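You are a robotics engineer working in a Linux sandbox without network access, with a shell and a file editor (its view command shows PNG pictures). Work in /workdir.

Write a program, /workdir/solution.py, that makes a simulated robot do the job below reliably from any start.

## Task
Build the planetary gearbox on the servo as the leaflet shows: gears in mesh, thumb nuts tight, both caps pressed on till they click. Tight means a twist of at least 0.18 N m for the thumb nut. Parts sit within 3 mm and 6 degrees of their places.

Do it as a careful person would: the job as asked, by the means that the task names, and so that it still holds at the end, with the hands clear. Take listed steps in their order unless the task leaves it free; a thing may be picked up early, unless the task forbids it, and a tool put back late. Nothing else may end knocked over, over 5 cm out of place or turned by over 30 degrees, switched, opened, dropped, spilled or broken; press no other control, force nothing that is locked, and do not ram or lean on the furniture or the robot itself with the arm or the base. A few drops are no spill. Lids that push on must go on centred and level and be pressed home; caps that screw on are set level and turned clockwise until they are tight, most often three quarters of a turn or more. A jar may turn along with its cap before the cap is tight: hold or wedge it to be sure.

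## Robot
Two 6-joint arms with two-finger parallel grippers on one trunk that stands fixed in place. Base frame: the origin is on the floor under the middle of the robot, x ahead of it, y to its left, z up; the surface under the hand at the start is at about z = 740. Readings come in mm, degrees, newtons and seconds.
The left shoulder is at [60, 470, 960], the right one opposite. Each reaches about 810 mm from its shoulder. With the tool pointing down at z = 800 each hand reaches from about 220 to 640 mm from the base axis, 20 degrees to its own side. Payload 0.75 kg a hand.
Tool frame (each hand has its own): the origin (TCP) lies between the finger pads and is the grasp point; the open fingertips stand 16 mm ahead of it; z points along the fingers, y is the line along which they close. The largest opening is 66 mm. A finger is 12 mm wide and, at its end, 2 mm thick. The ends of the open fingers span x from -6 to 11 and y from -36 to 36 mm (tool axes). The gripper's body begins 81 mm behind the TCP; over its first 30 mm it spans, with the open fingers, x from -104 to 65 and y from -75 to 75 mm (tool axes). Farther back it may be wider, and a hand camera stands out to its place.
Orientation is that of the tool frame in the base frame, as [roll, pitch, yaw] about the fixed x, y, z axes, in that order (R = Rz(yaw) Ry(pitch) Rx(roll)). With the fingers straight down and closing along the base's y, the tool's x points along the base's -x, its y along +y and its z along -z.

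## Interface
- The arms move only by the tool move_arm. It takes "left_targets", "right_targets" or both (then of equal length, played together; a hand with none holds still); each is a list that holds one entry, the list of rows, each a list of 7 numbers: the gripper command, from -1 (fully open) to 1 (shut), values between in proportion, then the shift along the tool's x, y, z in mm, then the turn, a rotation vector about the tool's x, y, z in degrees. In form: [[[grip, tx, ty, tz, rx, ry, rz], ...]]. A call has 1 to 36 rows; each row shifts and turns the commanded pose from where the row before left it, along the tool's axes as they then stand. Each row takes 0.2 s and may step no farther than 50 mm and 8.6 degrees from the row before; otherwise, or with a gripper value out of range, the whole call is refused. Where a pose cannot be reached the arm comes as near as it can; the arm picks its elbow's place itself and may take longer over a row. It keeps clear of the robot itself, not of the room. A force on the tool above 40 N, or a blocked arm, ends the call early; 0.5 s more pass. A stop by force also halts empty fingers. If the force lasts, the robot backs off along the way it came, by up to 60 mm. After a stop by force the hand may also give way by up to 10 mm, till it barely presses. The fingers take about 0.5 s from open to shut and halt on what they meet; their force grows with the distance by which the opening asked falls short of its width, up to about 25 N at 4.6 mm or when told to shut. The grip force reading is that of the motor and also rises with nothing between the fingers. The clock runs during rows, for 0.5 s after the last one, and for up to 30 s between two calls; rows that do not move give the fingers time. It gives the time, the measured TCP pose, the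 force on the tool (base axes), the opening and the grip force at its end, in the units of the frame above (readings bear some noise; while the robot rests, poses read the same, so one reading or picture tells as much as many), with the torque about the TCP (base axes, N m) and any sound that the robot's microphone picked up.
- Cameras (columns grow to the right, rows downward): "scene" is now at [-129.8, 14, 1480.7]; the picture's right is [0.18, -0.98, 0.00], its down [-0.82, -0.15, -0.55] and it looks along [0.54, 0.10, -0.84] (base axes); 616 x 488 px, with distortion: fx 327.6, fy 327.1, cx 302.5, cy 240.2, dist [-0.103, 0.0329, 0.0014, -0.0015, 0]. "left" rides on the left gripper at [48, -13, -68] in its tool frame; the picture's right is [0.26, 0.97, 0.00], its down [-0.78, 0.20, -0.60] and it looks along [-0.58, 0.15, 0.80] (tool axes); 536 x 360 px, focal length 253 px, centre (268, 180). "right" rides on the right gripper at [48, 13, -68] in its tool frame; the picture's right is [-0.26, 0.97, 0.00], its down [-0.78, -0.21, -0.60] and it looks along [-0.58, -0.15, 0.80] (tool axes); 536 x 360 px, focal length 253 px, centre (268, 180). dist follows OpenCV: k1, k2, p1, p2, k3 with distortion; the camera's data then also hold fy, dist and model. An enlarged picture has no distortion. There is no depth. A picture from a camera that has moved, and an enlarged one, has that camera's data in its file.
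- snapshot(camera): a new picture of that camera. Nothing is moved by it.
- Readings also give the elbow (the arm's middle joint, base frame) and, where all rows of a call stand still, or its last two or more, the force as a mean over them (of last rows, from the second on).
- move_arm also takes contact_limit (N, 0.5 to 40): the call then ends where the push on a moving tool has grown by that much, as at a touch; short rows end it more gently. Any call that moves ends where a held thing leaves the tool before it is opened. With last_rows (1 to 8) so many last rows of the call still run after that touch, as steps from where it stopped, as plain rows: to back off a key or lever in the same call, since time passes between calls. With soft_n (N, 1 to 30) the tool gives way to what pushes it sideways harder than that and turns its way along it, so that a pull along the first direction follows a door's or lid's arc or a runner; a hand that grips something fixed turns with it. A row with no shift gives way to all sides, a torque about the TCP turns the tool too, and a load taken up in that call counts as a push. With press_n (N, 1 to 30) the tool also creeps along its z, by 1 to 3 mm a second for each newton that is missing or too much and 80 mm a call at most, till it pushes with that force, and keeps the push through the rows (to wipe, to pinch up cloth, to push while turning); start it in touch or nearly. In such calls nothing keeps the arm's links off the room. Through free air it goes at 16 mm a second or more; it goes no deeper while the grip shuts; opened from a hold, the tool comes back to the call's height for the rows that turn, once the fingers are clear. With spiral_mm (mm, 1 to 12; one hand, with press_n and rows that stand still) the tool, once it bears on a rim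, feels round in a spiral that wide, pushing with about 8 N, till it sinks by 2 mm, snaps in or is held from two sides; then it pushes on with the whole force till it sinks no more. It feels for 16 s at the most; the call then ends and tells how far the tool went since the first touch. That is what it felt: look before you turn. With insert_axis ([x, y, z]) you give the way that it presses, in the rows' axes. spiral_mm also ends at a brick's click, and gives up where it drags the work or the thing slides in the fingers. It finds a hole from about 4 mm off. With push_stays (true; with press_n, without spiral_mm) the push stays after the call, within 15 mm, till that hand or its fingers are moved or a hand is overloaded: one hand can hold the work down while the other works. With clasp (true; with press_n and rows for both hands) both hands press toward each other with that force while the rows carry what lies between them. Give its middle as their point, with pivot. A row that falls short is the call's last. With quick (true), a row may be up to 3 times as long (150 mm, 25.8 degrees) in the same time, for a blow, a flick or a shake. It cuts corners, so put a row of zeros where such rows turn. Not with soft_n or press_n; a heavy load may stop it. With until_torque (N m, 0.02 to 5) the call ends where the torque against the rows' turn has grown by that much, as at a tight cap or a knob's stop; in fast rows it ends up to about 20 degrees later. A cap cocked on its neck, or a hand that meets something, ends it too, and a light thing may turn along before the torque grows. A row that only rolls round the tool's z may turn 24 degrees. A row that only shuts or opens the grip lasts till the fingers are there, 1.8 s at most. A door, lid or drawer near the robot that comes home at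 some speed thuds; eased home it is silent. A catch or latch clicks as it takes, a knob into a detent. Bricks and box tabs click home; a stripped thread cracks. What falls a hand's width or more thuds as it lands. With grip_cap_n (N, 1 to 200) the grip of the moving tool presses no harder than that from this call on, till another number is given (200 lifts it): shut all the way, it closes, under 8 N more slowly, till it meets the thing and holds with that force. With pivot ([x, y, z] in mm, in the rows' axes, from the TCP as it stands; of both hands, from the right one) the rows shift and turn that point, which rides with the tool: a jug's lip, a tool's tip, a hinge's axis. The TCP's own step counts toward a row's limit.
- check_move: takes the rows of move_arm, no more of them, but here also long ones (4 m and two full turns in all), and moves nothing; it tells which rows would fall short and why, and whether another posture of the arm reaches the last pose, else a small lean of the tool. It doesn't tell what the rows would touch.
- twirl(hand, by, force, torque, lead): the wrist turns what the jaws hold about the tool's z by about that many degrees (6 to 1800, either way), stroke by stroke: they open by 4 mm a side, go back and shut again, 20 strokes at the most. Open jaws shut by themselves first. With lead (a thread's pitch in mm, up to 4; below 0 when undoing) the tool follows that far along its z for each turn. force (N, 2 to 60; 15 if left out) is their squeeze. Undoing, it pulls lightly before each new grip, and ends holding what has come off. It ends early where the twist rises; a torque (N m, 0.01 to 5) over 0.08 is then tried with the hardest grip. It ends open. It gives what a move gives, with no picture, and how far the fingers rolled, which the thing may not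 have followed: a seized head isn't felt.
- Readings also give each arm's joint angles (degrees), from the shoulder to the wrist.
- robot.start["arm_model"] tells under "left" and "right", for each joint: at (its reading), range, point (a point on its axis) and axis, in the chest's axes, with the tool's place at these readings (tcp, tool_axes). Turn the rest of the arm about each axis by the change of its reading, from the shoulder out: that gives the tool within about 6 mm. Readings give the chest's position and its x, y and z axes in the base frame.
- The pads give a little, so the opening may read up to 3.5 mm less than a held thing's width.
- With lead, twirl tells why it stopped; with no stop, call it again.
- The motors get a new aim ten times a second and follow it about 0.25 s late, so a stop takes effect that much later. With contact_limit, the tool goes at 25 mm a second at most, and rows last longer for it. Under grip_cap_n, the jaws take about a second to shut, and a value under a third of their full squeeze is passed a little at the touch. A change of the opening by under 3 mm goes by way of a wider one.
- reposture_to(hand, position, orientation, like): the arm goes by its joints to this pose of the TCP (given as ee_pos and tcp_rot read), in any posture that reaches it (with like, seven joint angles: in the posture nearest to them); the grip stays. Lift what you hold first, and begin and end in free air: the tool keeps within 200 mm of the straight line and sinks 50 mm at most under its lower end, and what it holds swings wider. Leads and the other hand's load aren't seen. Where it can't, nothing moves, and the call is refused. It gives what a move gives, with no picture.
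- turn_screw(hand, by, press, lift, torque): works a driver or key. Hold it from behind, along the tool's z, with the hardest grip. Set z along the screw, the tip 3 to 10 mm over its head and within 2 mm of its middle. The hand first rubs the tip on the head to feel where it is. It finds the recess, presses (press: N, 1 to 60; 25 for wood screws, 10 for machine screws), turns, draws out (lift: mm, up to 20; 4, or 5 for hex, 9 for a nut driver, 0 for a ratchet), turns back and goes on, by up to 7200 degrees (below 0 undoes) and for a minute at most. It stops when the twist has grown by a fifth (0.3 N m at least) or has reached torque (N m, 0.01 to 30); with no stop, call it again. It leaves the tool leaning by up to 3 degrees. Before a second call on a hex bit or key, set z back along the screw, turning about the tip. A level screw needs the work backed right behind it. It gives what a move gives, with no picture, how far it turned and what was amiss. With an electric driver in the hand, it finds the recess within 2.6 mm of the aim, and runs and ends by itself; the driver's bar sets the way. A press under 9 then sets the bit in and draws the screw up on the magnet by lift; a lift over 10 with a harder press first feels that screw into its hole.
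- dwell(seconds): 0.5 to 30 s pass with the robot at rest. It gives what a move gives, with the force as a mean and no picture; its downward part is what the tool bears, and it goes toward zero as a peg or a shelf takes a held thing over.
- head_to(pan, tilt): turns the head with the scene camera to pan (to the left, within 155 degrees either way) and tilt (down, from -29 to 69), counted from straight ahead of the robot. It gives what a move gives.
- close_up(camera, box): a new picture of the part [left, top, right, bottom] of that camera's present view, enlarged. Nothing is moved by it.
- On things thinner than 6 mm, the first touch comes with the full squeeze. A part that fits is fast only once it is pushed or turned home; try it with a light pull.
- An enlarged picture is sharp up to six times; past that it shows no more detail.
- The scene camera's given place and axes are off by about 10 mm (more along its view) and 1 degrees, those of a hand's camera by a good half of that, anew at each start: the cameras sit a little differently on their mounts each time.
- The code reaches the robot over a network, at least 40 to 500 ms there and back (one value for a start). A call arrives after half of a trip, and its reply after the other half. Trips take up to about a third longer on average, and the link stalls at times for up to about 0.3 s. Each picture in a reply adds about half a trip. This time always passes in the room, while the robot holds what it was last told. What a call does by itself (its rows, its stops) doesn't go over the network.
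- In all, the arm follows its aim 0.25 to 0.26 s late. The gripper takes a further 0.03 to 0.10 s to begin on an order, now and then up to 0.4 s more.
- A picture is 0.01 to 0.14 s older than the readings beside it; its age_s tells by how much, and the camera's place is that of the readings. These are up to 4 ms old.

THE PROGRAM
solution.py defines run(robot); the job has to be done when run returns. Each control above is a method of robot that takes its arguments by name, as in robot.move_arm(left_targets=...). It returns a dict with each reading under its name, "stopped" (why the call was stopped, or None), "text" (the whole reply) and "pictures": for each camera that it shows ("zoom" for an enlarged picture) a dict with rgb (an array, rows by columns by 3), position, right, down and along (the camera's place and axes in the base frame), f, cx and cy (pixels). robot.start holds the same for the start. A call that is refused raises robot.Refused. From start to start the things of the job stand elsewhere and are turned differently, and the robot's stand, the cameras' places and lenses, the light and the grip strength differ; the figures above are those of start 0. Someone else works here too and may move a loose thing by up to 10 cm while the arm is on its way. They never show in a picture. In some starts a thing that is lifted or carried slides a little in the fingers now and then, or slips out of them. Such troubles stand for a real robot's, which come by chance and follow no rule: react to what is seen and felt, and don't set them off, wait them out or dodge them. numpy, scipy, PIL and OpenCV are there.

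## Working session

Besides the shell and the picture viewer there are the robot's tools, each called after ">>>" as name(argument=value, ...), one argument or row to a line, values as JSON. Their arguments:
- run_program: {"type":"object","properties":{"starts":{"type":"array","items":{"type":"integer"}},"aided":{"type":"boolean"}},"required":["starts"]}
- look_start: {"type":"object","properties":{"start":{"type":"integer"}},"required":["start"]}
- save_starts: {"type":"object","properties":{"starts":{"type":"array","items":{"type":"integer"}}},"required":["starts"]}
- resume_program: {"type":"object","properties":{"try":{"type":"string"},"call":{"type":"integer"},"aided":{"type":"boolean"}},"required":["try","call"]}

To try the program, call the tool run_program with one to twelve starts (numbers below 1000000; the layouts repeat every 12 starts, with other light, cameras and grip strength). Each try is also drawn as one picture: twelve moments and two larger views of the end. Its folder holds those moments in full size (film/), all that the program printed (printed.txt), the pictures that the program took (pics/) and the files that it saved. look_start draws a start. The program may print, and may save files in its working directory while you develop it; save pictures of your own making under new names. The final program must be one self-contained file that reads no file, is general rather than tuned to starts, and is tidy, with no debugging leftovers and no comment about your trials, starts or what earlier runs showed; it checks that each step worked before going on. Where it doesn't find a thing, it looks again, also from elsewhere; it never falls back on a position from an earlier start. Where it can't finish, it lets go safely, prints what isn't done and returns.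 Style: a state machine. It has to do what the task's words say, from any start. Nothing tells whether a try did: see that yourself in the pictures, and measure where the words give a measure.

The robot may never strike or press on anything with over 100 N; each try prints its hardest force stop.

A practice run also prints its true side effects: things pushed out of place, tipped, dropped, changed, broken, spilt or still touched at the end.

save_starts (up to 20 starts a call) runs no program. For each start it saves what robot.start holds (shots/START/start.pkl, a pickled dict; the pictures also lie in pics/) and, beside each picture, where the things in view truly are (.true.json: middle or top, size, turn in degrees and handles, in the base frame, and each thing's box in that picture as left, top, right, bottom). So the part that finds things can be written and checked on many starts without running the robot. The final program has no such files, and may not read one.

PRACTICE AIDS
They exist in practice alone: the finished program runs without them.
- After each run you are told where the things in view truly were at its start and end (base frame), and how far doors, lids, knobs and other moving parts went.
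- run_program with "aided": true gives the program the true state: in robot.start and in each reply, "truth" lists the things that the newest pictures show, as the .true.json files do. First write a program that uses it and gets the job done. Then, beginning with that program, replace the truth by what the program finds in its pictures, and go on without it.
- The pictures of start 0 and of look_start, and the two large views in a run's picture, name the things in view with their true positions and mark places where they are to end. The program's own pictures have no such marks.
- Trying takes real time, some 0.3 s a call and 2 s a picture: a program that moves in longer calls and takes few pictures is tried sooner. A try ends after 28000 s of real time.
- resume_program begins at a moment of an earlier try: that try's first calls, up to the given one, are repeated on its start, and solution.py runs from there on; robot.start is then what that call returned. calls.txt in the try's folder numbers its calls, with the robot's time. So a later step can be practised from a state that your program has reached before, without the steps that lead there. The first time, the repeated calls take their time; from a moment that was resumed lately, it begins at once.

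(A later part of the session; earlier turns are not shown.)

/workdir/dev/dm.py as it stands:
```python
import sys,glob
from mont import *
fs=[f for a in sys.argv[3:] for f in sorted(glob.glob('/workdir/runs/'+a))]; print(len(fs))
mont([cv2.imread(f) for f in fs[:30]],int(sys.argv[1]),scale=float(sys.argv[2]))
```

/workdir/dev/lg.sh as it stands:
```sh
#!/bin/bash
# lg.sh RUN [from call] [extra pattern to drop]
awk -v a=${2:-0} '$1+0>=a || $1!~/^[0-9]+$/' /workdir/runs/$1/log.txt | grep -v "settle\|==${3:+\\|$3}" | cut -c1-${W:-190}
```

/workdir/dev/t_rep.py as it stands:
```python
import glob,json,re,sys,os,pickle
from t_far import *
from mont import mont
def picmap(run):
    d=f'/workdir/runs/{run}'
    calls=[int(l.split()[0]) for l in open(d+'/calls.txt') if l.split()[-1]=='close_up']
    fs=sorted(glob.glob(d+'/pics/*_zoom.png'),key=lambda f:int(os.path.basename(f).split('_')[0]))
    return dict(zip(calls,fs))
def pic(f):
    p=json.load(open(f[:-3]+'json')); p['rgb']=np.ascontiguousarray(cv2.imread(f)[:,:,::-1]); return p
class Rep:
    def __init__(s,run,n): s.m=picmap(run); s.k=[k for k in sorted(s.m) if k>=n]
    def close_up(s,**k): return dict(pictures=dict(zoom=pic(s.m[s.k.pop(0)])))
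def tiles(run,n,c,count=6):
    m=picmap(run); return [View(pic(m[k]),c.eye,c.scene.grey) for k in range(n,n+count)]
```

```bash
cd /workdir/dev; W=230 ./lg.sh 029_start120 255 | head -n 50; ls /workdir/runs/029_start120/dbg | awk -F_ '$1>=257 && $1<=445' | tr '\n' ' '
```

```text
 257  474.7   >> move_arm heard: thud
 257  474.7 INJECT planet gear [379.54 186.45 869.53] servo dist 83.33 lean 0.37
 257  474.7 TROUBLE test drop
 264  483.2 track servo 0.73 1.00 [ 0.19  0.02  0.49 -0.04  0.38  0.11]
 267  489.0 servo 0.76 0.57 shift [ 0.39 -0.2   0.91  0.16  0.17  0.29]
 268  489.0 seated planet gear 0.29 -2.05 0.04 [-0.38  0.41 -4.14] 0.43
 268  489.0 [('gearbox s', [465.0, 183.0, 794.0], 0, -91.0)] [('planet ge', [661.0, 434.0, 760.0], 0, 39.0), ('planet ge', [503.0, 389.0, 760.0], 0, -86.0), ('planet ge', [178.0, 144.0, 751.0], 0, 52.0)]
 268  489.0 TROUBLE the planet gear is not on its post
 276  502.1 track servo 0.73 1.00 [-0.1   0.4   0.45 -0.01  0.36 -0.17]
 277  502.1 board 0.95 1.00 [539.46 127.65 746.01] 0.43
 283  502.1 survey cover[ 610. -126.  756.] 0.95; encoder[288. -35. 745.] 0.91; magnet [353. 215. 744.] 0.95; spacer [ 335. -180.  752.] 0.86; spacer [324.  52. 752.] 0.85; spacer [ 406. -166.  761.] 0.81; thumb n[348. -39. 744.] 
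 286  516.6 servo 0.78 0.85 shift [-0.27  0.53  0.44  0.04  0.13 -0.18]
 287  516.6 hunt 0.19 8.91 [488.16 187.33 799.17] 87.15 [('planet ge', [661.0, 434.0, 760.0], 0, 39.0), ('planet ge', [503.0, 389.0, 760.0], 0, -86.0), ('planet ge', [178.0, 144.0, 751.0], 0, 52.0)]
 290  531.3 servo 0.73 0.91 shift [ 0.44 -0.04  0.83  0.16  0.05  0.11]
 291  531.3 hunt 0.09 2.37 [455.98 223.62 785.22] 88.82 [('planet ge', [661.0, 434.0, 760.0], 0, 39.0), ('planet ge', [503.0, 389.0, 760.0], 0, -86.0), ('planet ge', [178.0, 144.0, 751.0], 0, 52.0)]
 291  531.3 grasp left planet gear [500.4  396.28 757.05] -9.50 0 0.22 line_up
 294  544.0 inspect planet gear 0.66 moved [-0.87 -1.43  1.2 ] lean 0.81 z 1.28 ('planet ge', [503.0, 389.0, 760.0], 0, -86.0)
 297  550.0 gripped 18.60 27.20 [-0.03 -0.26  0.71  0.12 -0.1  -0.13]
 301  557.1 load 0.60 0.69 shift [ 0.09  0.04  0.76 -0.34 -0.4   0.04] pose [ 0.01 -0.01 -1.    1.55  0.14 30.56]
 302  557.1 servo 0.79 0.47 shift [-0.13 -0.59  1.25  0.01  0.25 -0.12]
 307  567.0 lower planet gear 66.99 0.00 foot [-0.63  0.62 66.11] lean 0.17 [0.6 0.3 0.8] 18.60
 308  569.1 lower planet gear 57.11 0.00 foot [-0.53  0.95 56.  ] lean 0.23 [-0.4  0.5  0.2] 18.60
 309  571.3 lower planet gear 47.00 0.00 foot [-0.44 -0.54 48.5 ] lean 0.15 [-1.   0.7  6.8] 18.60
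 312  575.0 servo 0.73 0.60 shift [-0.31  0.21  0.34  0.04  0.39  0.19]
 313  575.0 seated planet gear 0.70 159.80 0.84 [-0.55 -0.34 -0.  ] 0.93
 313  575.0 [('gearbox s', [465.0, 183.0, 794.0], 0, -91.0)] [('planet ge', [661.0, 434.0, 760.0], 0, 39.0), ('planet ge', [494.0, 182.0, 809.0], 0, -77.0), ('planet ge', [178.0, 144.0, 751.0], 0, 52.0)]
 313  575.0 grasp left planet gear [657.28 442.21 757.21] 57.34 12 4.09 land
 316  583.0 inspect planet gear 0.66 moved [ 0.07 -1.15 -0.52] lean 0.68 z -0.28 ('planet ge', [661.0, 434.0, 760.0], 0, 39.0)
 324  596.5 gripped 18.50 27.00 [-0.62  0.5  -0.46  0.24  0.11 -0.46]
 325  598.9 landing 2.85 [614.   408.   745.97] [ 5.38 45.47 74.58  4.13 46.6   3.79]
 328  603.6 load 0.69 0.70 shift [-0.13  0.08  0.07 -0.39 -0.3   0.87] pose [-0.2  -0.02 -0.98  6.29  0.31 31.6 ]
 330  607.4 put down [-0.5  -0.07  0.64  0.02 -0.2   0.21] [-3.3  0.8  2.8]
 332  610.9 grasp left planet gear [614.   408.   756.97] -6.39 0 0.23 line_up
 335  613.6 inspect planet gear 0.69 moved [0.26 0.6  0.51] lean 0.60 z 0.51 ('planet ge', [618.0, 402.0, 760.0], 0, -21.0)
 339  620.9 gripped 18.50 27.00 [-1.14  0.92 -0.6  -0.06 -0.26  0.08]
 343  631.0 load 0.64 0.74 shift [-1.21 -0.03  3.89 -0.05 -1.02 -0.05] pose [ 0.01  0.   -1.    1.23 -0.02 35.03]
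 344  631.0 servo 0.79 0.46 shift [ 0.61  0.31  1.16 -0.11  0.08 -0.16]
 346  636.2 lower planet gear 67.30 0.00 foot [ 1.23 -1.64 69.97] lean 0.36 [ 0.1 -0.5  4.7] 18.50
 347  642.9 lower planet gear 63.97 1.20 foot [ 0.72 -1.13 65.91] lean 0.40 [ 2.4 -2.  -1.6] 18.50
 348  645.0 lower planet gear 56.91 0.00 foot [ 0.42 -1.51 58.33] lean 0.26 [ 1.4 -0.6  1.1] 18.50
 349  647.2 lower planet gear 49.33 0.00 foot [ 1.14 -1.24 56.24] lean 0.47 [-4.   2.6 16.9] 18.50
 350  653.9 lower planet gear 50.24 1.20 foot [-0.27 -0.97 51.31] lean 0.20 [ 3.5 -2.1 -1.5] 18.50
 351  655.6 lower planet gear 46.00 0.00 foot [-0.19 -1.   49.24] lean 0.18 [-1.3  0.   6.4] 18.50
 354  659.4 servo 0.71 0.65 shift [-0.31  0.3   1.36  0.15  0.28  0.04]
 355  659.4 seated planet gear 0.66 143.77 0.84 [-0.7   0.41  0.01] 0.78
 355  659.4 [('gearbox s', [465.0, 183.0, 794.0], 0, -91.0)] [('planet ge', [449.0, 210.0, 809.0], 0, 104.0), ('planet ge', [494.0, 182.0, 809.0], 0, -75.0), ('planet ge', [178.0, 144.0, 751.0], 0, 52.0)]
 358  669.5 track servo 0.74 1.00 [ 0.33  0.03 -0.42  0.02  0.2  -0.03]
 359  669.5 board 0.95 1.00 [539.49 127.64 746.  ] 0.43
 365  669.5 survey cover[ 610. -126.  756.] 0.95; encoder[288. -35. 745.] 0.91; magnet [353. 215. 744.] 0.95; spacer [ 335. -180.  752.] 0.85; spacer [324.  52. 752.] 0.85; spacer [ 406. -166.  761.] 0.81; thumb n[348. -39. 744.] 
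 368  684.0 servo 0.70 0.84 shift [-0.38 -0.08  0.55  0.18  0.12  0.19]
0267_servo.jpg 0267_servo.pkl 0268_seated.jpg 0268_seated.pkl 0286_servo.jpg 0286_servo.pkl 0287_hunt.jpg 0287_hunt.pkl 0290_servo.jpg 0290_servo.pkl 0291_hunt.jpg 0291_hunt.pkl 0294_part.jpg 0294_part.pkl 0301_load.jpg 0301_load.pkl 0302_servo.jpg 0302_servo.pkl 0312_servo.jpg 0312_servo.pkl 0313_seated.jpg 0313_seated.pkl 0316_part.jpg 0316_part.pkl 0328_load.jpg 0328_load.pkl 0335_part.jpg 0335_part.pkl 0343_load.jpg 0343_load.pkl 0344_servo.jpg 0344_servo.pkl 0354_servo.jpg 0354_servo.pkl 0355_seated.jpg 0355_seated.pkl 0368_servo.jpg 0368_servo.pkl 0369_hunt.jpg 0369_hunt.pkl 0372_servo.jpg 0372_servo.pkl 0373_hunt.jpg 0373_hunt.pkl 0376_sweep.jpg 0376_sweep.pkl 0379_sweep.jpg 0379_sweep.pkl 0382_sweep.jpg 0382_sweep.pkl 0385_sweep.jpg 0385_sweep.pkl 0390_sweep.jpg 0390_sweep.pkl 0395_sweep.jpg 0395_sweep.pkl 0398_sweep.jpg 0398_sweep.pkl 0401_sweep.jpg 0401_sweep.pkl 0406_sweep.jpg 0406_sweep.pkl 0411_sweep.jpg 0411_sweep.pkl 0414_sweep.jpg 0414_sweep.pkl 0417_sweep.jpg 0417_sweep.pkl 0422_sweep.jpg 0422_sweep.pkl 0427_sweep.jpg 0427_sweep.pkl 0430_sweep.jpg 0430_sweep.pkl 0433_sweep.jpg 0433_sweep.pkl 0438_sweep.jpg 0438_sweep.pkl 
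```

```bash
cd /workdir/dev; python3 dm.py 5 0.55 '029_start120/dbg/0[34][0-9][0-9]_sweep.jpg'; awk '$1>=374 && $1<=438' /workdir/runs/029_start120/log.txt | grep sweep | cut -c1-200 | head -20; grep -n "sweep" src/80_cell.py
```

```text
26
188:    def sweep(self, kind):
201:            shot("sweep", view, [(kind.shape, inv(view.eye) @ part.pose) for part in found])  #D
406:            points = grasp.sweep()
```

View /tmp/m.png

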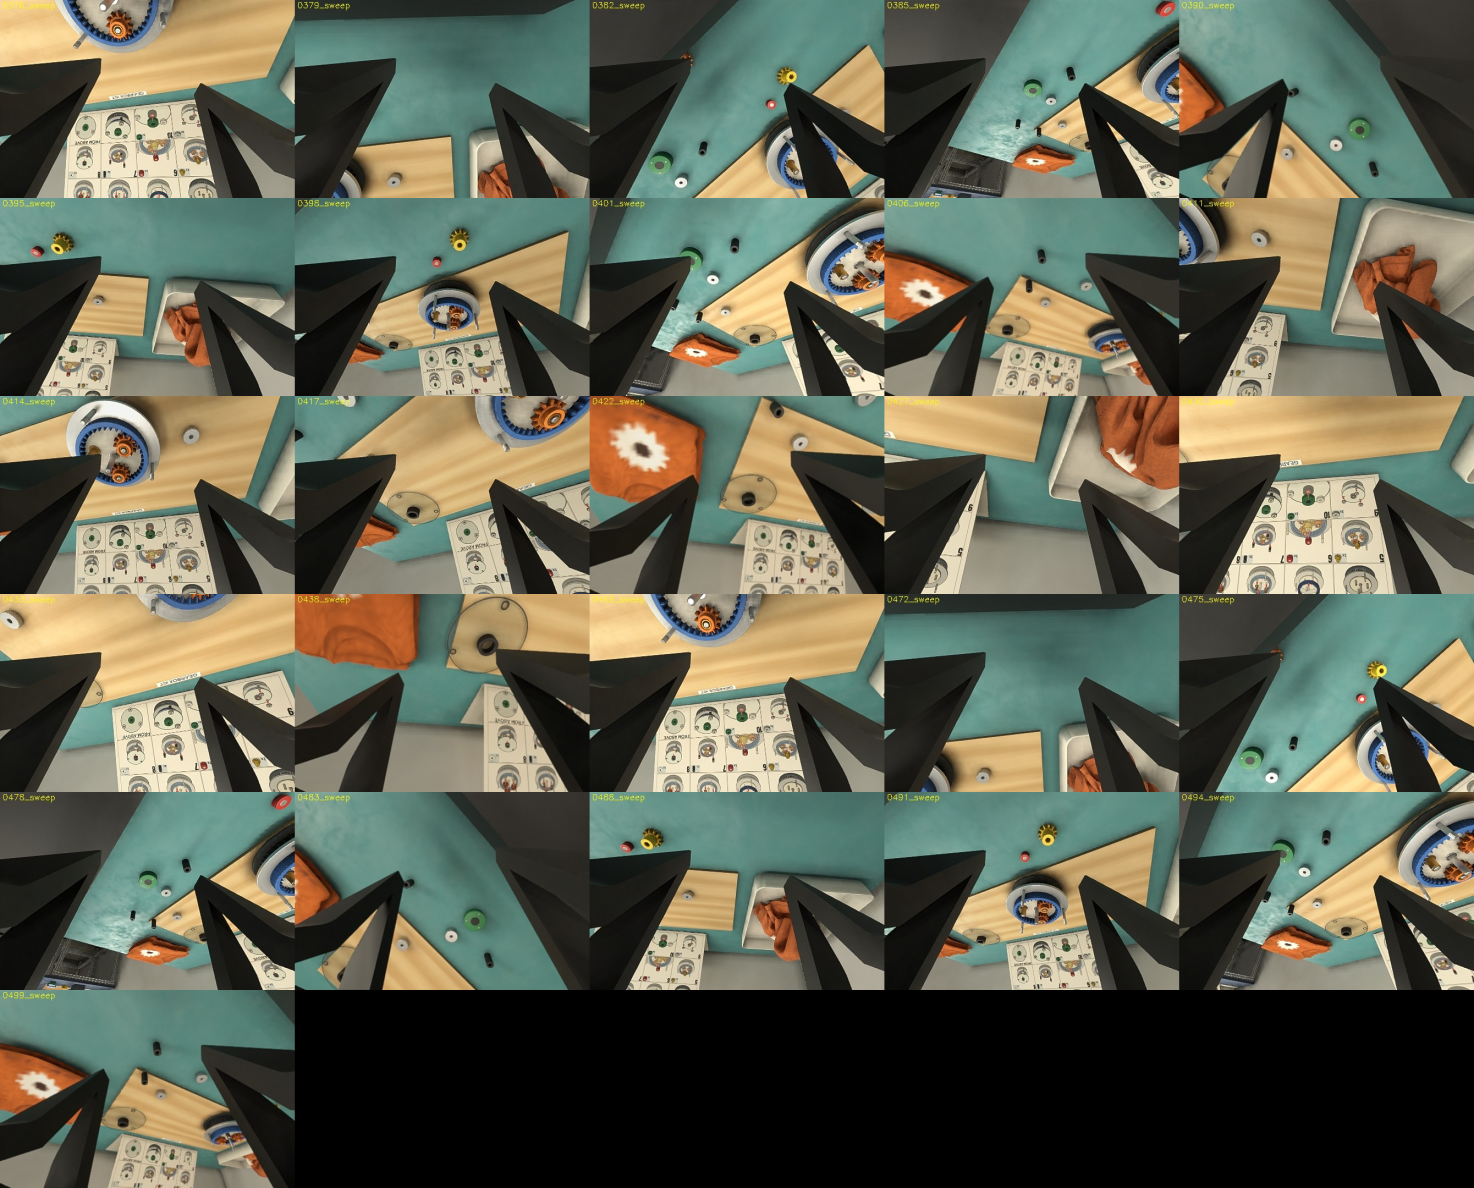

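```bash
cd /workdir/dev; W=200 ./lg.sh 029_start120 1266 "board\|track" | head -n 60
```

```text
1268 2334.0 INJECT thumb nut [362.78  -4.44 799.09] servo dist 221.32 lean 0.48
1268 2334.0 TROUBLE test drop
1282 2344.0 survey encoder[288. -35. 745.] 0.91; thumb n[365.   6. 744.] 0.77; thumb n[745. 277. 744.] 0.36;
1285 2355.6 servo 0.62 0.78 shift [ 3.11 -0.28  0.37  0.19  0.11  3.55]
1286 2355.6 hunt 0.22 14.13 [466.   155.46 819.27] 119.21 [('thumb nut', [494.0, 244.0, 834.0], 0, -49.0), ('thumb nut', [593.0, 320.0, 762.0], 90, 0.0)]
1289 2373.6 servo 0.62 0.86 shift [ 0.25  0.22  0.8  -0.29  0.15 -0.44]
1290 2373.6 hunt 0.37 39.64 [407.67 162.21 860.49] 87.03 [('thumb nut', [494.0, 244.0, 834.0], 0, -49.0), ('thumb nut', [593.0, 320.0, 762.0], 90, 0.0)]
1290 2373.6 grasp left thumb nut [364.86   5.73 743.65] -56.71 0 0.23 line_up
1293 2389.5 inspect thumb nut 0.75 moved [-0.24 -0.06  1.04] lean 0.38 z -8.28
1296 2395.2 gripped 24.00 27.50 [ 0.74  0.93  1.21 -0.16  0.11  0.27]
1300 2403.8 load 0.72 0.66 shift [-0.03  0.02  0.08 -0.2   0.33 -0.02] pose [-0.   -0.   -1.   -0.77  0.04 19.37]
1301 2403.8 servo 0.66 0.42 shift [ 0.18 -0.27  1.18 -0.6   0.13  0.03]
1305 2419.1 lower thumb nut 83.00 1.50 foot [-0.66  0.02 83.83] lean 0.07 [ 3.1 -2.  -1.3] 24.00
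1306 2421.1 pressed [-0.67  0.08 83.52] [ 1.7 -3.1  5.3]
1307 2424.3 stroke True 240.78 -0.01 [ 4.3 -3.8  3. ] 24.00 [-65.37   0.42  82.81]
1309 2427.6 pulled [-0.86  2.45  1.09] [  3.8  -1.9 -10.8]
1312 2432.5 grasp left thumb nut [744.58 277.22 744.  ] -0.73 42 43.04 land
1315 2441.3 inspect thumb nut 0.14 moved [-7.31  3.61  4.48] lean 23.99 z -3.89
1315 2441.3 TROUBLE the thumb nut is not where it was seen
1330 2454.1 survey encoder[288. -35. 745.] 0.91;
1338 2454.1 survey encoder[288. -35. 745.] 0.91;
1341 2469.0 servo 0.61 0.81 shift [-2.59  1.17  0.61  0.2   0.12 -1.71]
1342 2469.0 hunt 0.38 43.79 [478.37 205.85 804.56] 86.90 [('thumb nut', [494.0, 244.0, 834.0], 0, -51.0), ('thumb nut', [593.0, 320.0, 762.0], 90, 0.0)]
1345 2487.0 servo 0.57 0.86 shift [ 0.15  0.29  0.76 -0.1   0.1  -0.48]
1346 2487.0 hunt 0.40 43.15 [403.03 168.36 840.75] 86.27 [('thumb nut', [494.0, 244.0, 834.0], 0, -51.0), ('thumb nut', [593.0, 320.0, 762.0], 90, 0.0)]
1349 2502.5 hindrances thumb nut [668.58 164.81 744.21] [] False
1349 2502.5 TROUBLE the thumb nut cannot be brought within reach
1362 2520.4 survey encoder[288. -35. 745.] 0.91;
1370 2520.4 survey encoder[288. -35. 745.] 0.91; thumb n[596. 332. 753.] 0.22;
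1373 2535.8 servo 0.63 0.84 shift [-0.24  0.04  0.41  0.19  0.16  0.37]
1374 2535.8 hunt 0.42 52.61 [475.96 204.24 794.12] 86.18 [('thumb nut', [494.0, 244.0, 834.0], 0, -51.0), ('thumb nut', [593.0, 320.0, 762.0], 90, 0.0)]
1377 2554.5 servo 0.58 0.89 shift [-0.    0.12  0.66 -0.01  0.1  -0.27]
1378 2554.5 hunt 0.38 41.82 [457.89 134.5  838.26] 91.31 [('thumb nut', [494.0, 244.0, 834.0], 0, -51.0), ('thumb nut', [593.0, 320.0, 762.0], 90, 0.0)]
1378 2554.5 grasp left thumb nut [596.13 331.74 752.94] -14.46 0 0.22 line_up
1381 2570.4 inspect thumb nut 0.47 moved [-6.26 -9.38  7.88] lean 89.63 z 14.80 ('thumb nut', [593.0, 320.0, 762.0], 90, 0.0)
1381 2570.4 rethink the thumb nut lies otherwise than it seemed
1381 2570.4 grasp left thumb nut [589.86 322.36 760.82] -75.56 -42 11.39 land
1384 2576.8 inspect thumb nut 0.37 moved [-0.58 -0.63 -1.91] lean 90.10 z 12.95 ('thumb nut', [593.0, 320.0, 762.0], 90, 0.0)
1384 2576.8 TROUBLE the thumb nut is not where it was seen
1397 2587.1 survey encoder[288. -35. 745.] 0.91;
1405 2587.1 survey encoder[288. -35. 745.] 0.91; thumb n[745. 277. 744.] 0.21;
1408 2602.5 servo 0.62 0.80 shift [-0.11 -0.14  0.28  0.13  0.16  0.35]
1409 2602.5 hunt 0.40 48.35 [475.45 205.05 790.35] 86.46 [('thumb nut', [494.0, 244.0, 834.0], 0, -51.0), ('thumb nut', [593.0, 320.0, 762.0], 90, 0.0)]
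1412 2621.4 servo 0.58 0.86 shift [ 0.31 -0.06  0.67 -0.17  0.09 -0.43]
1413 2621.4 hunt 0.43 40.88 [402.46 171.37 850.74] 84.94 [('thumb nut', [494.0, 244.0, 834.0], 0, -51.0), ('thumb nut', [593.0, 320.0, 762.0], 90, 0.0)]
1413 2621.4 grasp left thumb nut [744.55 277.27 744.  ] -0.72 42 43.04 land
1416 2638.8 inspect thumb nut 0.11 moved [-1.87 11.38 -1.93] lean 38.66 z -9.37
1416 2638.8 TROUBLE the thumb nut is not where it was seen
1430 2650.1 survey encoder[288. -35. 745.] 0.91;
1438 2650.1 survey encoder[288. -35. 745.] 0.91;
1441 2665.4 servo 0.63 0.80 shift [ 0.02 -0.18  0.61  0.14  0.09  0.42]
1442 2665.4 hunt 0.33 35.98 [476.39 202.82 784.9 ] 93.17 [('thumb nut', [494.0, 244.0, 834.0], 0, -51.0), ('thumb nut', [593.0, 320.0, 762.0], 90, 0.0)]
1445 2681.2 servo 0.58 0.86 shift [-0.27  0.27  0.77 -0.13  0.14 -0.42]
1446 2681.2 hunt 0.32 29.25 [460.34 135.39 856.89] 92.35 [('thumb nut', [494.0, 244.0, 834.0], 0, -51.0), ('thumb nut', [593.0, 320.0, 762.0], 90, 0.0)]
1449 2697.6 hindrances thumb nut [667.33 102.29 745.84] [] False
1449 2697.6 TROUBLE the thumb nut cannot be brought within reach
1449 2697.6 SKIP thumb nut [] [('thumb nut', [494.0, 244.0, 834.0], 0, -51.0), ('thumb nut', [593.0, 320.0, 762.0], 90, 0.0)]
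1454 2712.7 servo 0.63 0.73 shift [ 0.55 -0.53  0.32 -0.13  0.42 -0.05]
1460 2728.6 brace [ 421.25 -152.97  757.97] [ 421.82 -152.61  762.77] [-6.5 -6.5 14.8]
1464 2740.5 drag [ 62.37 -57.03   0.  ] [ 65.32 -59.73   0.  ] [ 69.55 -43.16  -0.  ] [-11.1  10.8   4. ]
```

```bash
cd /workdir/dev; ls /workdir/runs/029_start120/dbg | awk -F_ '$1>=1368 && $1<=1386' | grep jpg | tr '\n' ' '; python3 dm.py 3 0.9 '029_start120/dbg/138[14]_part.jpg'; cat t_lying.py | head -30; cat t_clip.py | head -20; ls /workdir/runs/029_start120/pics | awk -F_ '$1>=1363 && $1<=1371' | tr '\n' ' '
```

```text
1373_servo.jpg 1374_hunt.jpg 1377_servo.jpg 1378_hunt.jpg 1381_part.jpg 1384_part.jpg 2
from t_rep import *
from t_clip import getview,KN
def cases(pred):
    for run in sorted(glob.glob('/workdir/runs/02[5789]_start*')+glob.glob('/workdir/runs/03*_start*')):
        cks=sorted(int(os.path.basename(f)[:-4]) for f in glob.glob(run+'/ck/*.pkl'))
        for f in sorted(glob.glob(run+'/dbg/*_part.pkl')):
            d=pickle.load(open(f,'rb'))
            if 'truth' not in d or 'prior' not in d: continue
            k=KN[d['kind']]; mid=place(d['prior'],(0,0,k.height/2))
            t=[t for t in d['truth'] if np.hypot(*(np.array(t[1])-mid)[:2])<30]
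            t=min(t,key=lambda t:norm(np.array(t[1])-mid)) if t else None
            if pred(k,t,d):
                n=int(os.path.basename(f)[:4]); r,s=os.path.basename(run).split('_start')
                c=load(r,s,max(x for x in cks if x<n)); v,_=getview(f)
                arm=min(c.arms,key=lambda a:0 if c.grasp and c.grasp.arm is a else 1); v.grey=arm.camera.grey
                yield f[14:-9],c,v,d,k,t,mid
if __name__=='__main__':
  ims=[]
  for name,c,v,d,k,t,mid in cases(lambda k,t,d:(t and t[2]>8) or (not t and k is not ENCODER)):
    if mid[2]>785: continue
    t0=time.time(); p=fit_part(v,k,v.pixels(mid[None])[0],c.bench,20,True,d['known'])
    f=refine([(v,k.shape)],inv(v.eye)@p.pose,inv(v.eye)@p.pose,doubt([.1]*6),(1,))
    print(name,k.name[:8],t and t[2],'lean %.0f score %.2f edge %.2f like %.2f'%(lean(p.pose),p.score,f.score,likeness(v,k,f.pose)),'%.1fs'%(time.time()-t0))
    im=overlay(v,[(k.shape,inv(v.eye)@p.pose)]); cv2.putText(im,name[2:].replace('start','').replace('/dbg','')+' %.2f'%p.score,(4,24),0,.9,(0,255,255),2); ims.append(im)
  mont(ims,6,scale=.5)
import glob,pickle,sys
from lib import *
from mont import mont
KN={k.name:k for k in KINDS}
def getview(f):
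    d=pickle.load(open(f,'rb')); rgb=cv2.imdecode(d['png'],1); v=View(dict(rgb=rgb,f=d['f'],cx=d['centre'][0],cy=d['centre'][1]),d['eye'],np.full(3,180.))
    v.free&=np.unpackbits(d['free'])[:rgb.shape[0]*rgb.shape[1]].reshape(rgb.shape[:2]); return v,d
if __name__=='__main__':
  ims=[]
  for f in sorted(glob.glob('/workdir/runs/025_start130/dbg/*servo.pkl'))[:8]:
    v,d=getview(f); sh=servo_shape([(KN[k],p) for k,p in d['mounted']]); sp=doubt([3,3,1,.4,.4,1.5])
    a=fit_servo(v,[d['prior']],sh,sp,6)
    clip=(v.rgb.min(axis=2)>=250); print(f[-14:],'clip %.2f'%clip.mean(),np.percentile(v.rgb.reshape(-1,3),[50,75,90,99],axis=0).T.ravel(),'score %.2f share %.2f'%(a.score,a.share))
    ims.append(overlay(v,[(sh,a.pose)]))
  mont(ims,3,scale=.9)
1364_zoom.json 1364_zoom.png 1371_zoom.json 1371_zoom.png 
```

View /tmp/m.png

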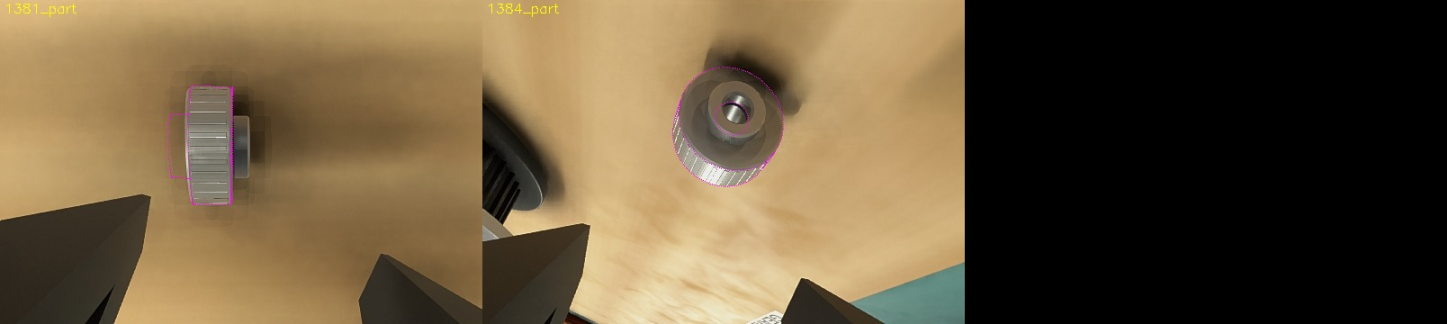

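```bash
cd /workdir/dev; W=170 ./lg.sh 029_start123 742 "board\|track\|survey" | head -n 42; python3 dm.py 4 0.7 '029_start123/dbg/0[78][0-9][0-9]_[hpls][uaoe][nra]*.jpg'
```

```text
 743 1348.0 INJECT cover [497.57 282.22 870.68] servo dist 9.82 lean 0.44
 743 1348.0 TROUBLE test drop
 753 1362.9 servo 0.42 0.76 shift [-0.1  -1.12  0.8   0.35 -0.06 -0.6 ]
 754 1362.9 seated cover 0.35 19.75 0.23 [-0.19  0.01 15.58] 0.83
 754 1362.9 [('gearbox s', [503.0, 290.0, 794.0], 0, 21.0)] [('gearbox c', [493.0, 280.0, 851.0], 15, 21.0)]
 754 1362.9 TROUBLE the cover is not on its post
 771 1386.8 servo 0.43 0.94 shift [-0.07  0.27  0.06  0.47 -0.06  0.85]
 772 1386.8 hunt 0.72 298.26 [495.84 279.08 848.94] 15.41 [('gearbox c', [493.0, 280.0, 851.0], 15, 21.0)]
 775 1410.1 servo 0.45 0.95 shift [ 0.38  0.1   0.39  0.28  0.03 -0.25]
 776 1410.1 hunt 0.82 261.21 [494.86 280.01 846.64] 14.97 [('gearbox c', [493.0, 280.0, 851.0], 15, 21.0)]
 776 1410.1 grasp left cover [494.86 280.01 846.64] -23.62 0 1.29 line_up
 779 1427.2 inspect cover 0.82 moved [ 1.05 -0.77  1.34] lean 15.07 z 92.61 ('gearbox c', [493.0, 280.0, 851.0], 15, 21.0)
 782 1433.6 gripped 34.30 33.10 [-0.29 -0.63  0.29 -0.16 -0.13 -0.32]
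 787 1440.5 load 0.75 0.52 shift [-0.07 -0.11  0.21  0.03 -0.13  0.14] pose [-0.    0.   -1.    1.74 -0.12 31.82]
 788 1440.5 servo 0.48 0.48 shift [-0.12  0.07  0.58  0.14  0.09 -0.41]
 790 1447.6 lower cover 79.47 0.00 foot [-1.09 -0.59 85.4 ] lean 0.39 [-2.6  0.7 14. ] 34.30
 791 1454.3 lower cover 79.40 1.20 foot [-1.28 -0.4  85.35] lean 0.60 [ 3.9 -1.6  1.6] 34.30
 792 1461.0 lower cover 79.35 2.40 foot [-0.4  -1.26 85.2 ] lean 0.94 [ 3.1 -2.9  4.2] 34.30
 793 1467.7 lower cover 79.20 3.60 foot [-2.1  -1.29 85.03] lean 0.78 [ 2.4 -2.7  3.9] 34.30
 793 1467.7 TROUBLE the cover does not go on
 809 1485.4 load 0.74 0.52 shift [-0.02  0.04 -0.45  0.04  1.4   0.14] pose [-0.02  0.   -1.    2.21 -0.08 31.33]
 810 1485.4 servo 0.48 0.48 shift [-0.12 -0.18  0.84  0.24  0.04 -0.05]
 812 1492.2 lower cover 80.18 0.00 foot [-1.91 -0.64 85.43] lean 0.51 [-1.3  0.3 10.7] 34.30
 813 1498.9 lower cover 79.43 1.20 foot [-1.78 -1.96 85.3 ] lean 0.48 [ 4.2 -2.4  2.2] 34.30
 814 1505.6 lower cover 79.30 2.40 foot [-1.79 -2.27 85.21] lean 0.85 [ 3.2 -1.9  2.3] 34.30
 815 1512.3 lower cover 79.21 3.60 foot [-0.83 -1.69 85.04] lean 0.71 [ 2.9 -0.9  4.2] 34.30
 815 1512.3 TROUBLE the cover does not go on
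 831 1530.0 load 0.74 0.52 shift [-0.04  0.09 -0.29  0.12  1.47  0.04] pose [-0.05  0.01 -1.    2.67 -0.03 30.98]
 832 1530.0 servo 0.47 0.48 shift [-0.05 -0.29  0.89  0.21  0.06  0.  ]
 836 1539.1 lower cover 80.27 0.00 foot [-0.09 -1.29 85.18] lean 0.55 [-1.2  0.9  9.3] 34.30
 837 1545.8 lower cover 79.18 1.20 foot [-1.66 -2.15 85.  ] lean 0.47 [ 1.3  0.3 11.7] 34.30
 838 1552.5 lower cover 79.00 2.40 foot [-1.6  -2.04 84.91] lean 0.78 [ 2.2 -0.7  4.6] 34.30
 839 1559.3 lower cover 78.91 3.60 foot [-2.15 -2.28 84.78] lean 0.79 [ 3.  -2.2  2.9] 34.30
 839 1559.3 TROUBLE the cover does not go on
 839 1559.3 SKIP cover [] [('gearbox c', [506.0, 290.0, 846.0], 0, 11.0)]
 843 1564.1 grasp left thumb nut [348.54 232.99 742.67] -39.42 0 0.19 line_up
 846 1568.2 inspect thumb nut 0.68 moved [-0.02 -0.6   1.11] lean 0.52 z -8.26 ('thumb nut', [346.0, 235.0, 747.0], 0, 28.0)
 850 1575.7 gripped 24.50 33.10 [ 0.33 -0.13  0.25 -0.05 -0.03  0.12]
 854 1584.0   >> move_arm heard: thud
 854 1584.0 INJECT thumb nut [416.65 281.94 861.59] servo dist 89.55 lean 0.19
 854 1584.0 TROUBLE test drop
 863 1596.1 servo 0.46 0.75 shift [-1.45 -0.17  0.82  0.23 -0.47  0.5 ]
24
```

View /tmp/m.png

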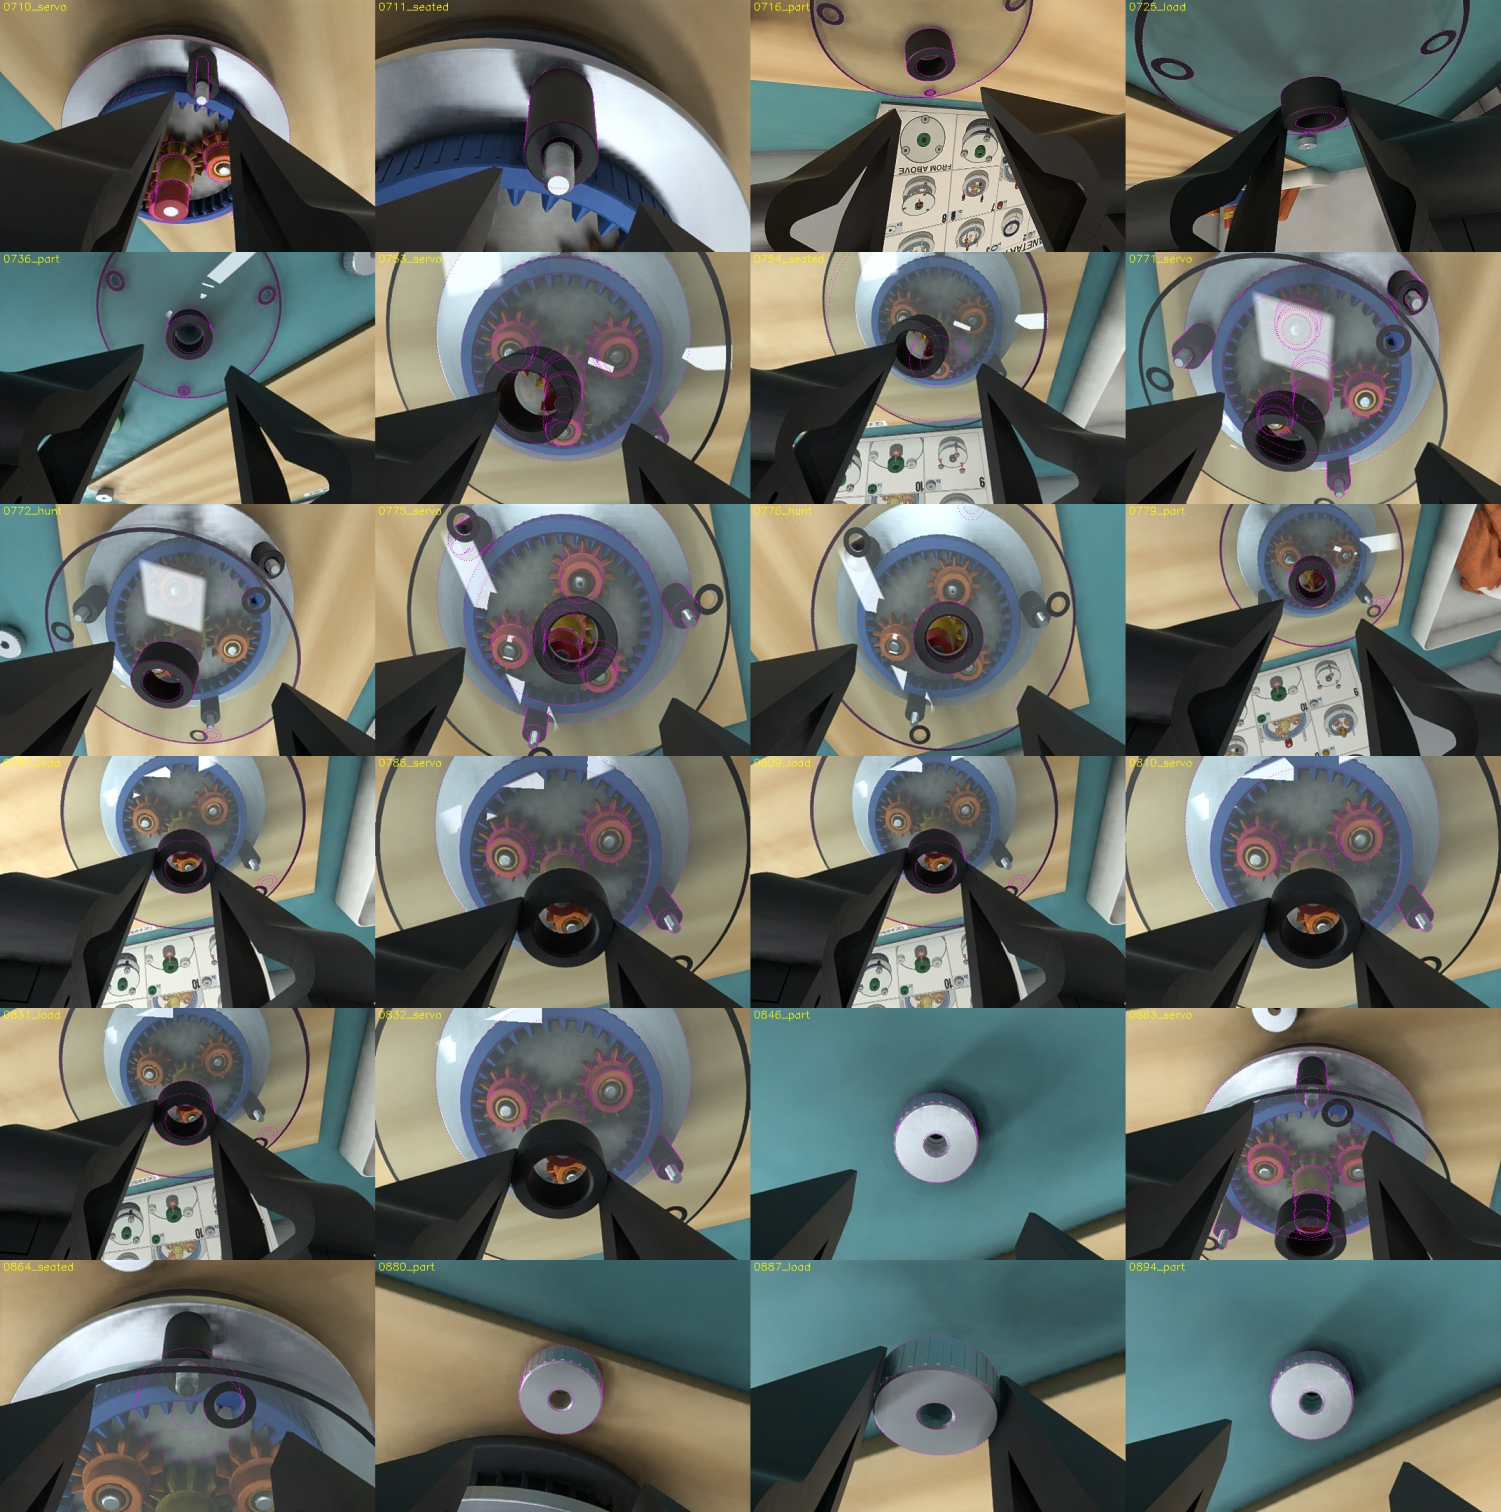

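```bash
cd /workdir/dev; W=190 ./lg.sh 029_start126 277 "board\|track\|survey" | head -n 34; python3 dm.py 5 0.6 '029_start126/dbg/03[0-7][0-9]_[hpls][uaoe][nra][td]*.jpg'
```

```text
 278  489.5 INJECT planet gear [369.98 233.1  869.43] servo dist 89.99 lean 0.73
 278  489.5 TROUBLE test drop
 288  503.9 servo 0.74 0.71 shift [ 0.2  -0.19  0.81  0.13  0.51 -0.17]
 289  503.9 seated planet gear 0.23 -28.57 0.05 [-0.48  0.24 -5.65] 0.52
 289  503.9 [('gearbox s', [458.0, 192.0, 794.0], 0, -91.0)] [('planet ge', [765.0, 431.0, 751.0], 0, 128.0), ('planet ge', [488.0, 191.0, 809.0], 0, -82.0), ('planet ge', [361.0, 252.0, 754
 289  503.9 TROUBLE the planet gear is not on its post
 307  532.0 servo 0.74 0.88 shift [-0.17  0.41  0.49  0.18  0.25  0.24]
 308  532.0 hunt 0.12 4.03 [429.8  161.63 794.48] 91.92 [('planet ge', [765.0, 431.0, 751.0], 0, 128.0), ('planet ge', [488.0, 191.0, 809.0], 0, -82.0), ('planet ge', [361.0, 252.0, 754.0], 
 311  546.4 servo 0.68 0.88 shift [ 0.44  0.03  0.86  0.26  0.44 -0.02]
 312  546.4 hunt 0.28 19.67 [375.48 212.15 826.36] 57.16 [('planet ge', [765.0, 431.0, 751.0], 0, 128.0), ('planet ge', [488.0, 191.0, 809.0], 0, -82.0), ('planet ge', [361.0, 252.0, 754.0],
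 312  546.4 grasp left planet gear [352.41 256.34 747.23] -36.14 0 0.19 line_up
 315  559.5 inspect planet gear 0.72 moved [ 1.51 -3.13  3.26] lean 123.34 z 11.42 ('planet ge', [361.0, 252.0, 754.0], 127, 162.0)
 315  559.5 rethink the planet gear lies otherwise than it seemed
 315  559.5 grasp left planet gear [353.92 253.21 750.49] -147.04 90 28.66 land
 318  567.0 inspect planet gear 0.75 moved [-0.41 -0.61  0.04] lean 124.02 z 11.57 ('planet ge', [361.0, 252.0, 754.0], 127, 162.0)
 324  577.3 gripped 33.10 33.30 [ 0.65 -0.44 -0.28 -0.15 -0.08 -0.32]
 325  579.6 landing 9.33 [326.   300.   736.12] [   8.49   42.54  106.4    40.13   73.7  -157.77]
 328  585.4 load 0.74 0.99 shift [-0.05  0.49 -0.8  -0.01 -0.06 -0.17] pose [-1.   -0.    0.   10.31  0.46 11.48]
 330  589.3 put down [-3.37  2.25 -5.28 -0.63 -0.13 -0.12] [-5.2  4.  21.4]
 332  592.7 grasp left planet gear [326.   300.   747.12] -32.57 0 0.12 line_up
 335  598.5 inspect planet gear 0.31 moved [22.39 17.15 10.45] lean 120.37 z 18.01 ('planet ge', [371.0, 318.0, 751.0], 0, 140.0)
 335  598.5 TROUBLE the planet gear is not where it was seen
 349  608.4 grasp left planet gear [364.01 319.99 747.42] -26.25 0 0.09 line_up
 352  621.9 inspect planet gear 0.52 moved [-1.16 -0.52  2.06] lean 0.58 z -6.64 ('planet ge', [371.0, 318.0, 751.0], 0, 140.0)
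 356  629.4 gripped 18.30 33.20 [-0.55  1.35  0.75 -0.04 -0.32 -0.09]
 359  637.9   >> move_arm stopped in row 23 (left hand): the held thing left the tool; the commanded pose is now the measured one
 359  637.9 TROUBLE the left arm was stopped on its way
 369  654.3 servo 0.73 0.71 shift [-0.18 -0.33  0.82  0.11  0.52 -0.24]
 370  654.3 seated planet gear 0.24 -24.76 0.04 [-0.77  0.66 -4.79] 0.72
 370  654.3 [('gearbox s', [458.0, 192.0, 794.0], 0, -91.0)] [('planet ge', [765.0, 431.0, 751.0], 0, 128.0), ('planet ge', [488.0, 191.0, 809.0], 0, -82.0), ('planet ge', [403.0, 268.0, 766
 370  654.3 TROUBLE the planet gear is not on its post
 370  654.3 SKIP planet gear [] [('planet ge', [765.0, 431.0, 751.0], 0, 128.0), ('planet ge', [488.0, 191.0, 809.0], 0, -82.0), ('planet ge', [403.0, 268.0, 766.0], 90, -140.0)]
 374  661.4 grasp left planet gear [755.54 432.98 747.24] 26.96 42 9.63 land
 377  667.3 inspect planet gear 0.68 moved [ 2.67  0.05 -0.96] lean 0.13 z -9.84 ('planet ge', [765.0, 431.0, 751.0], 0, 128.0)
9
```

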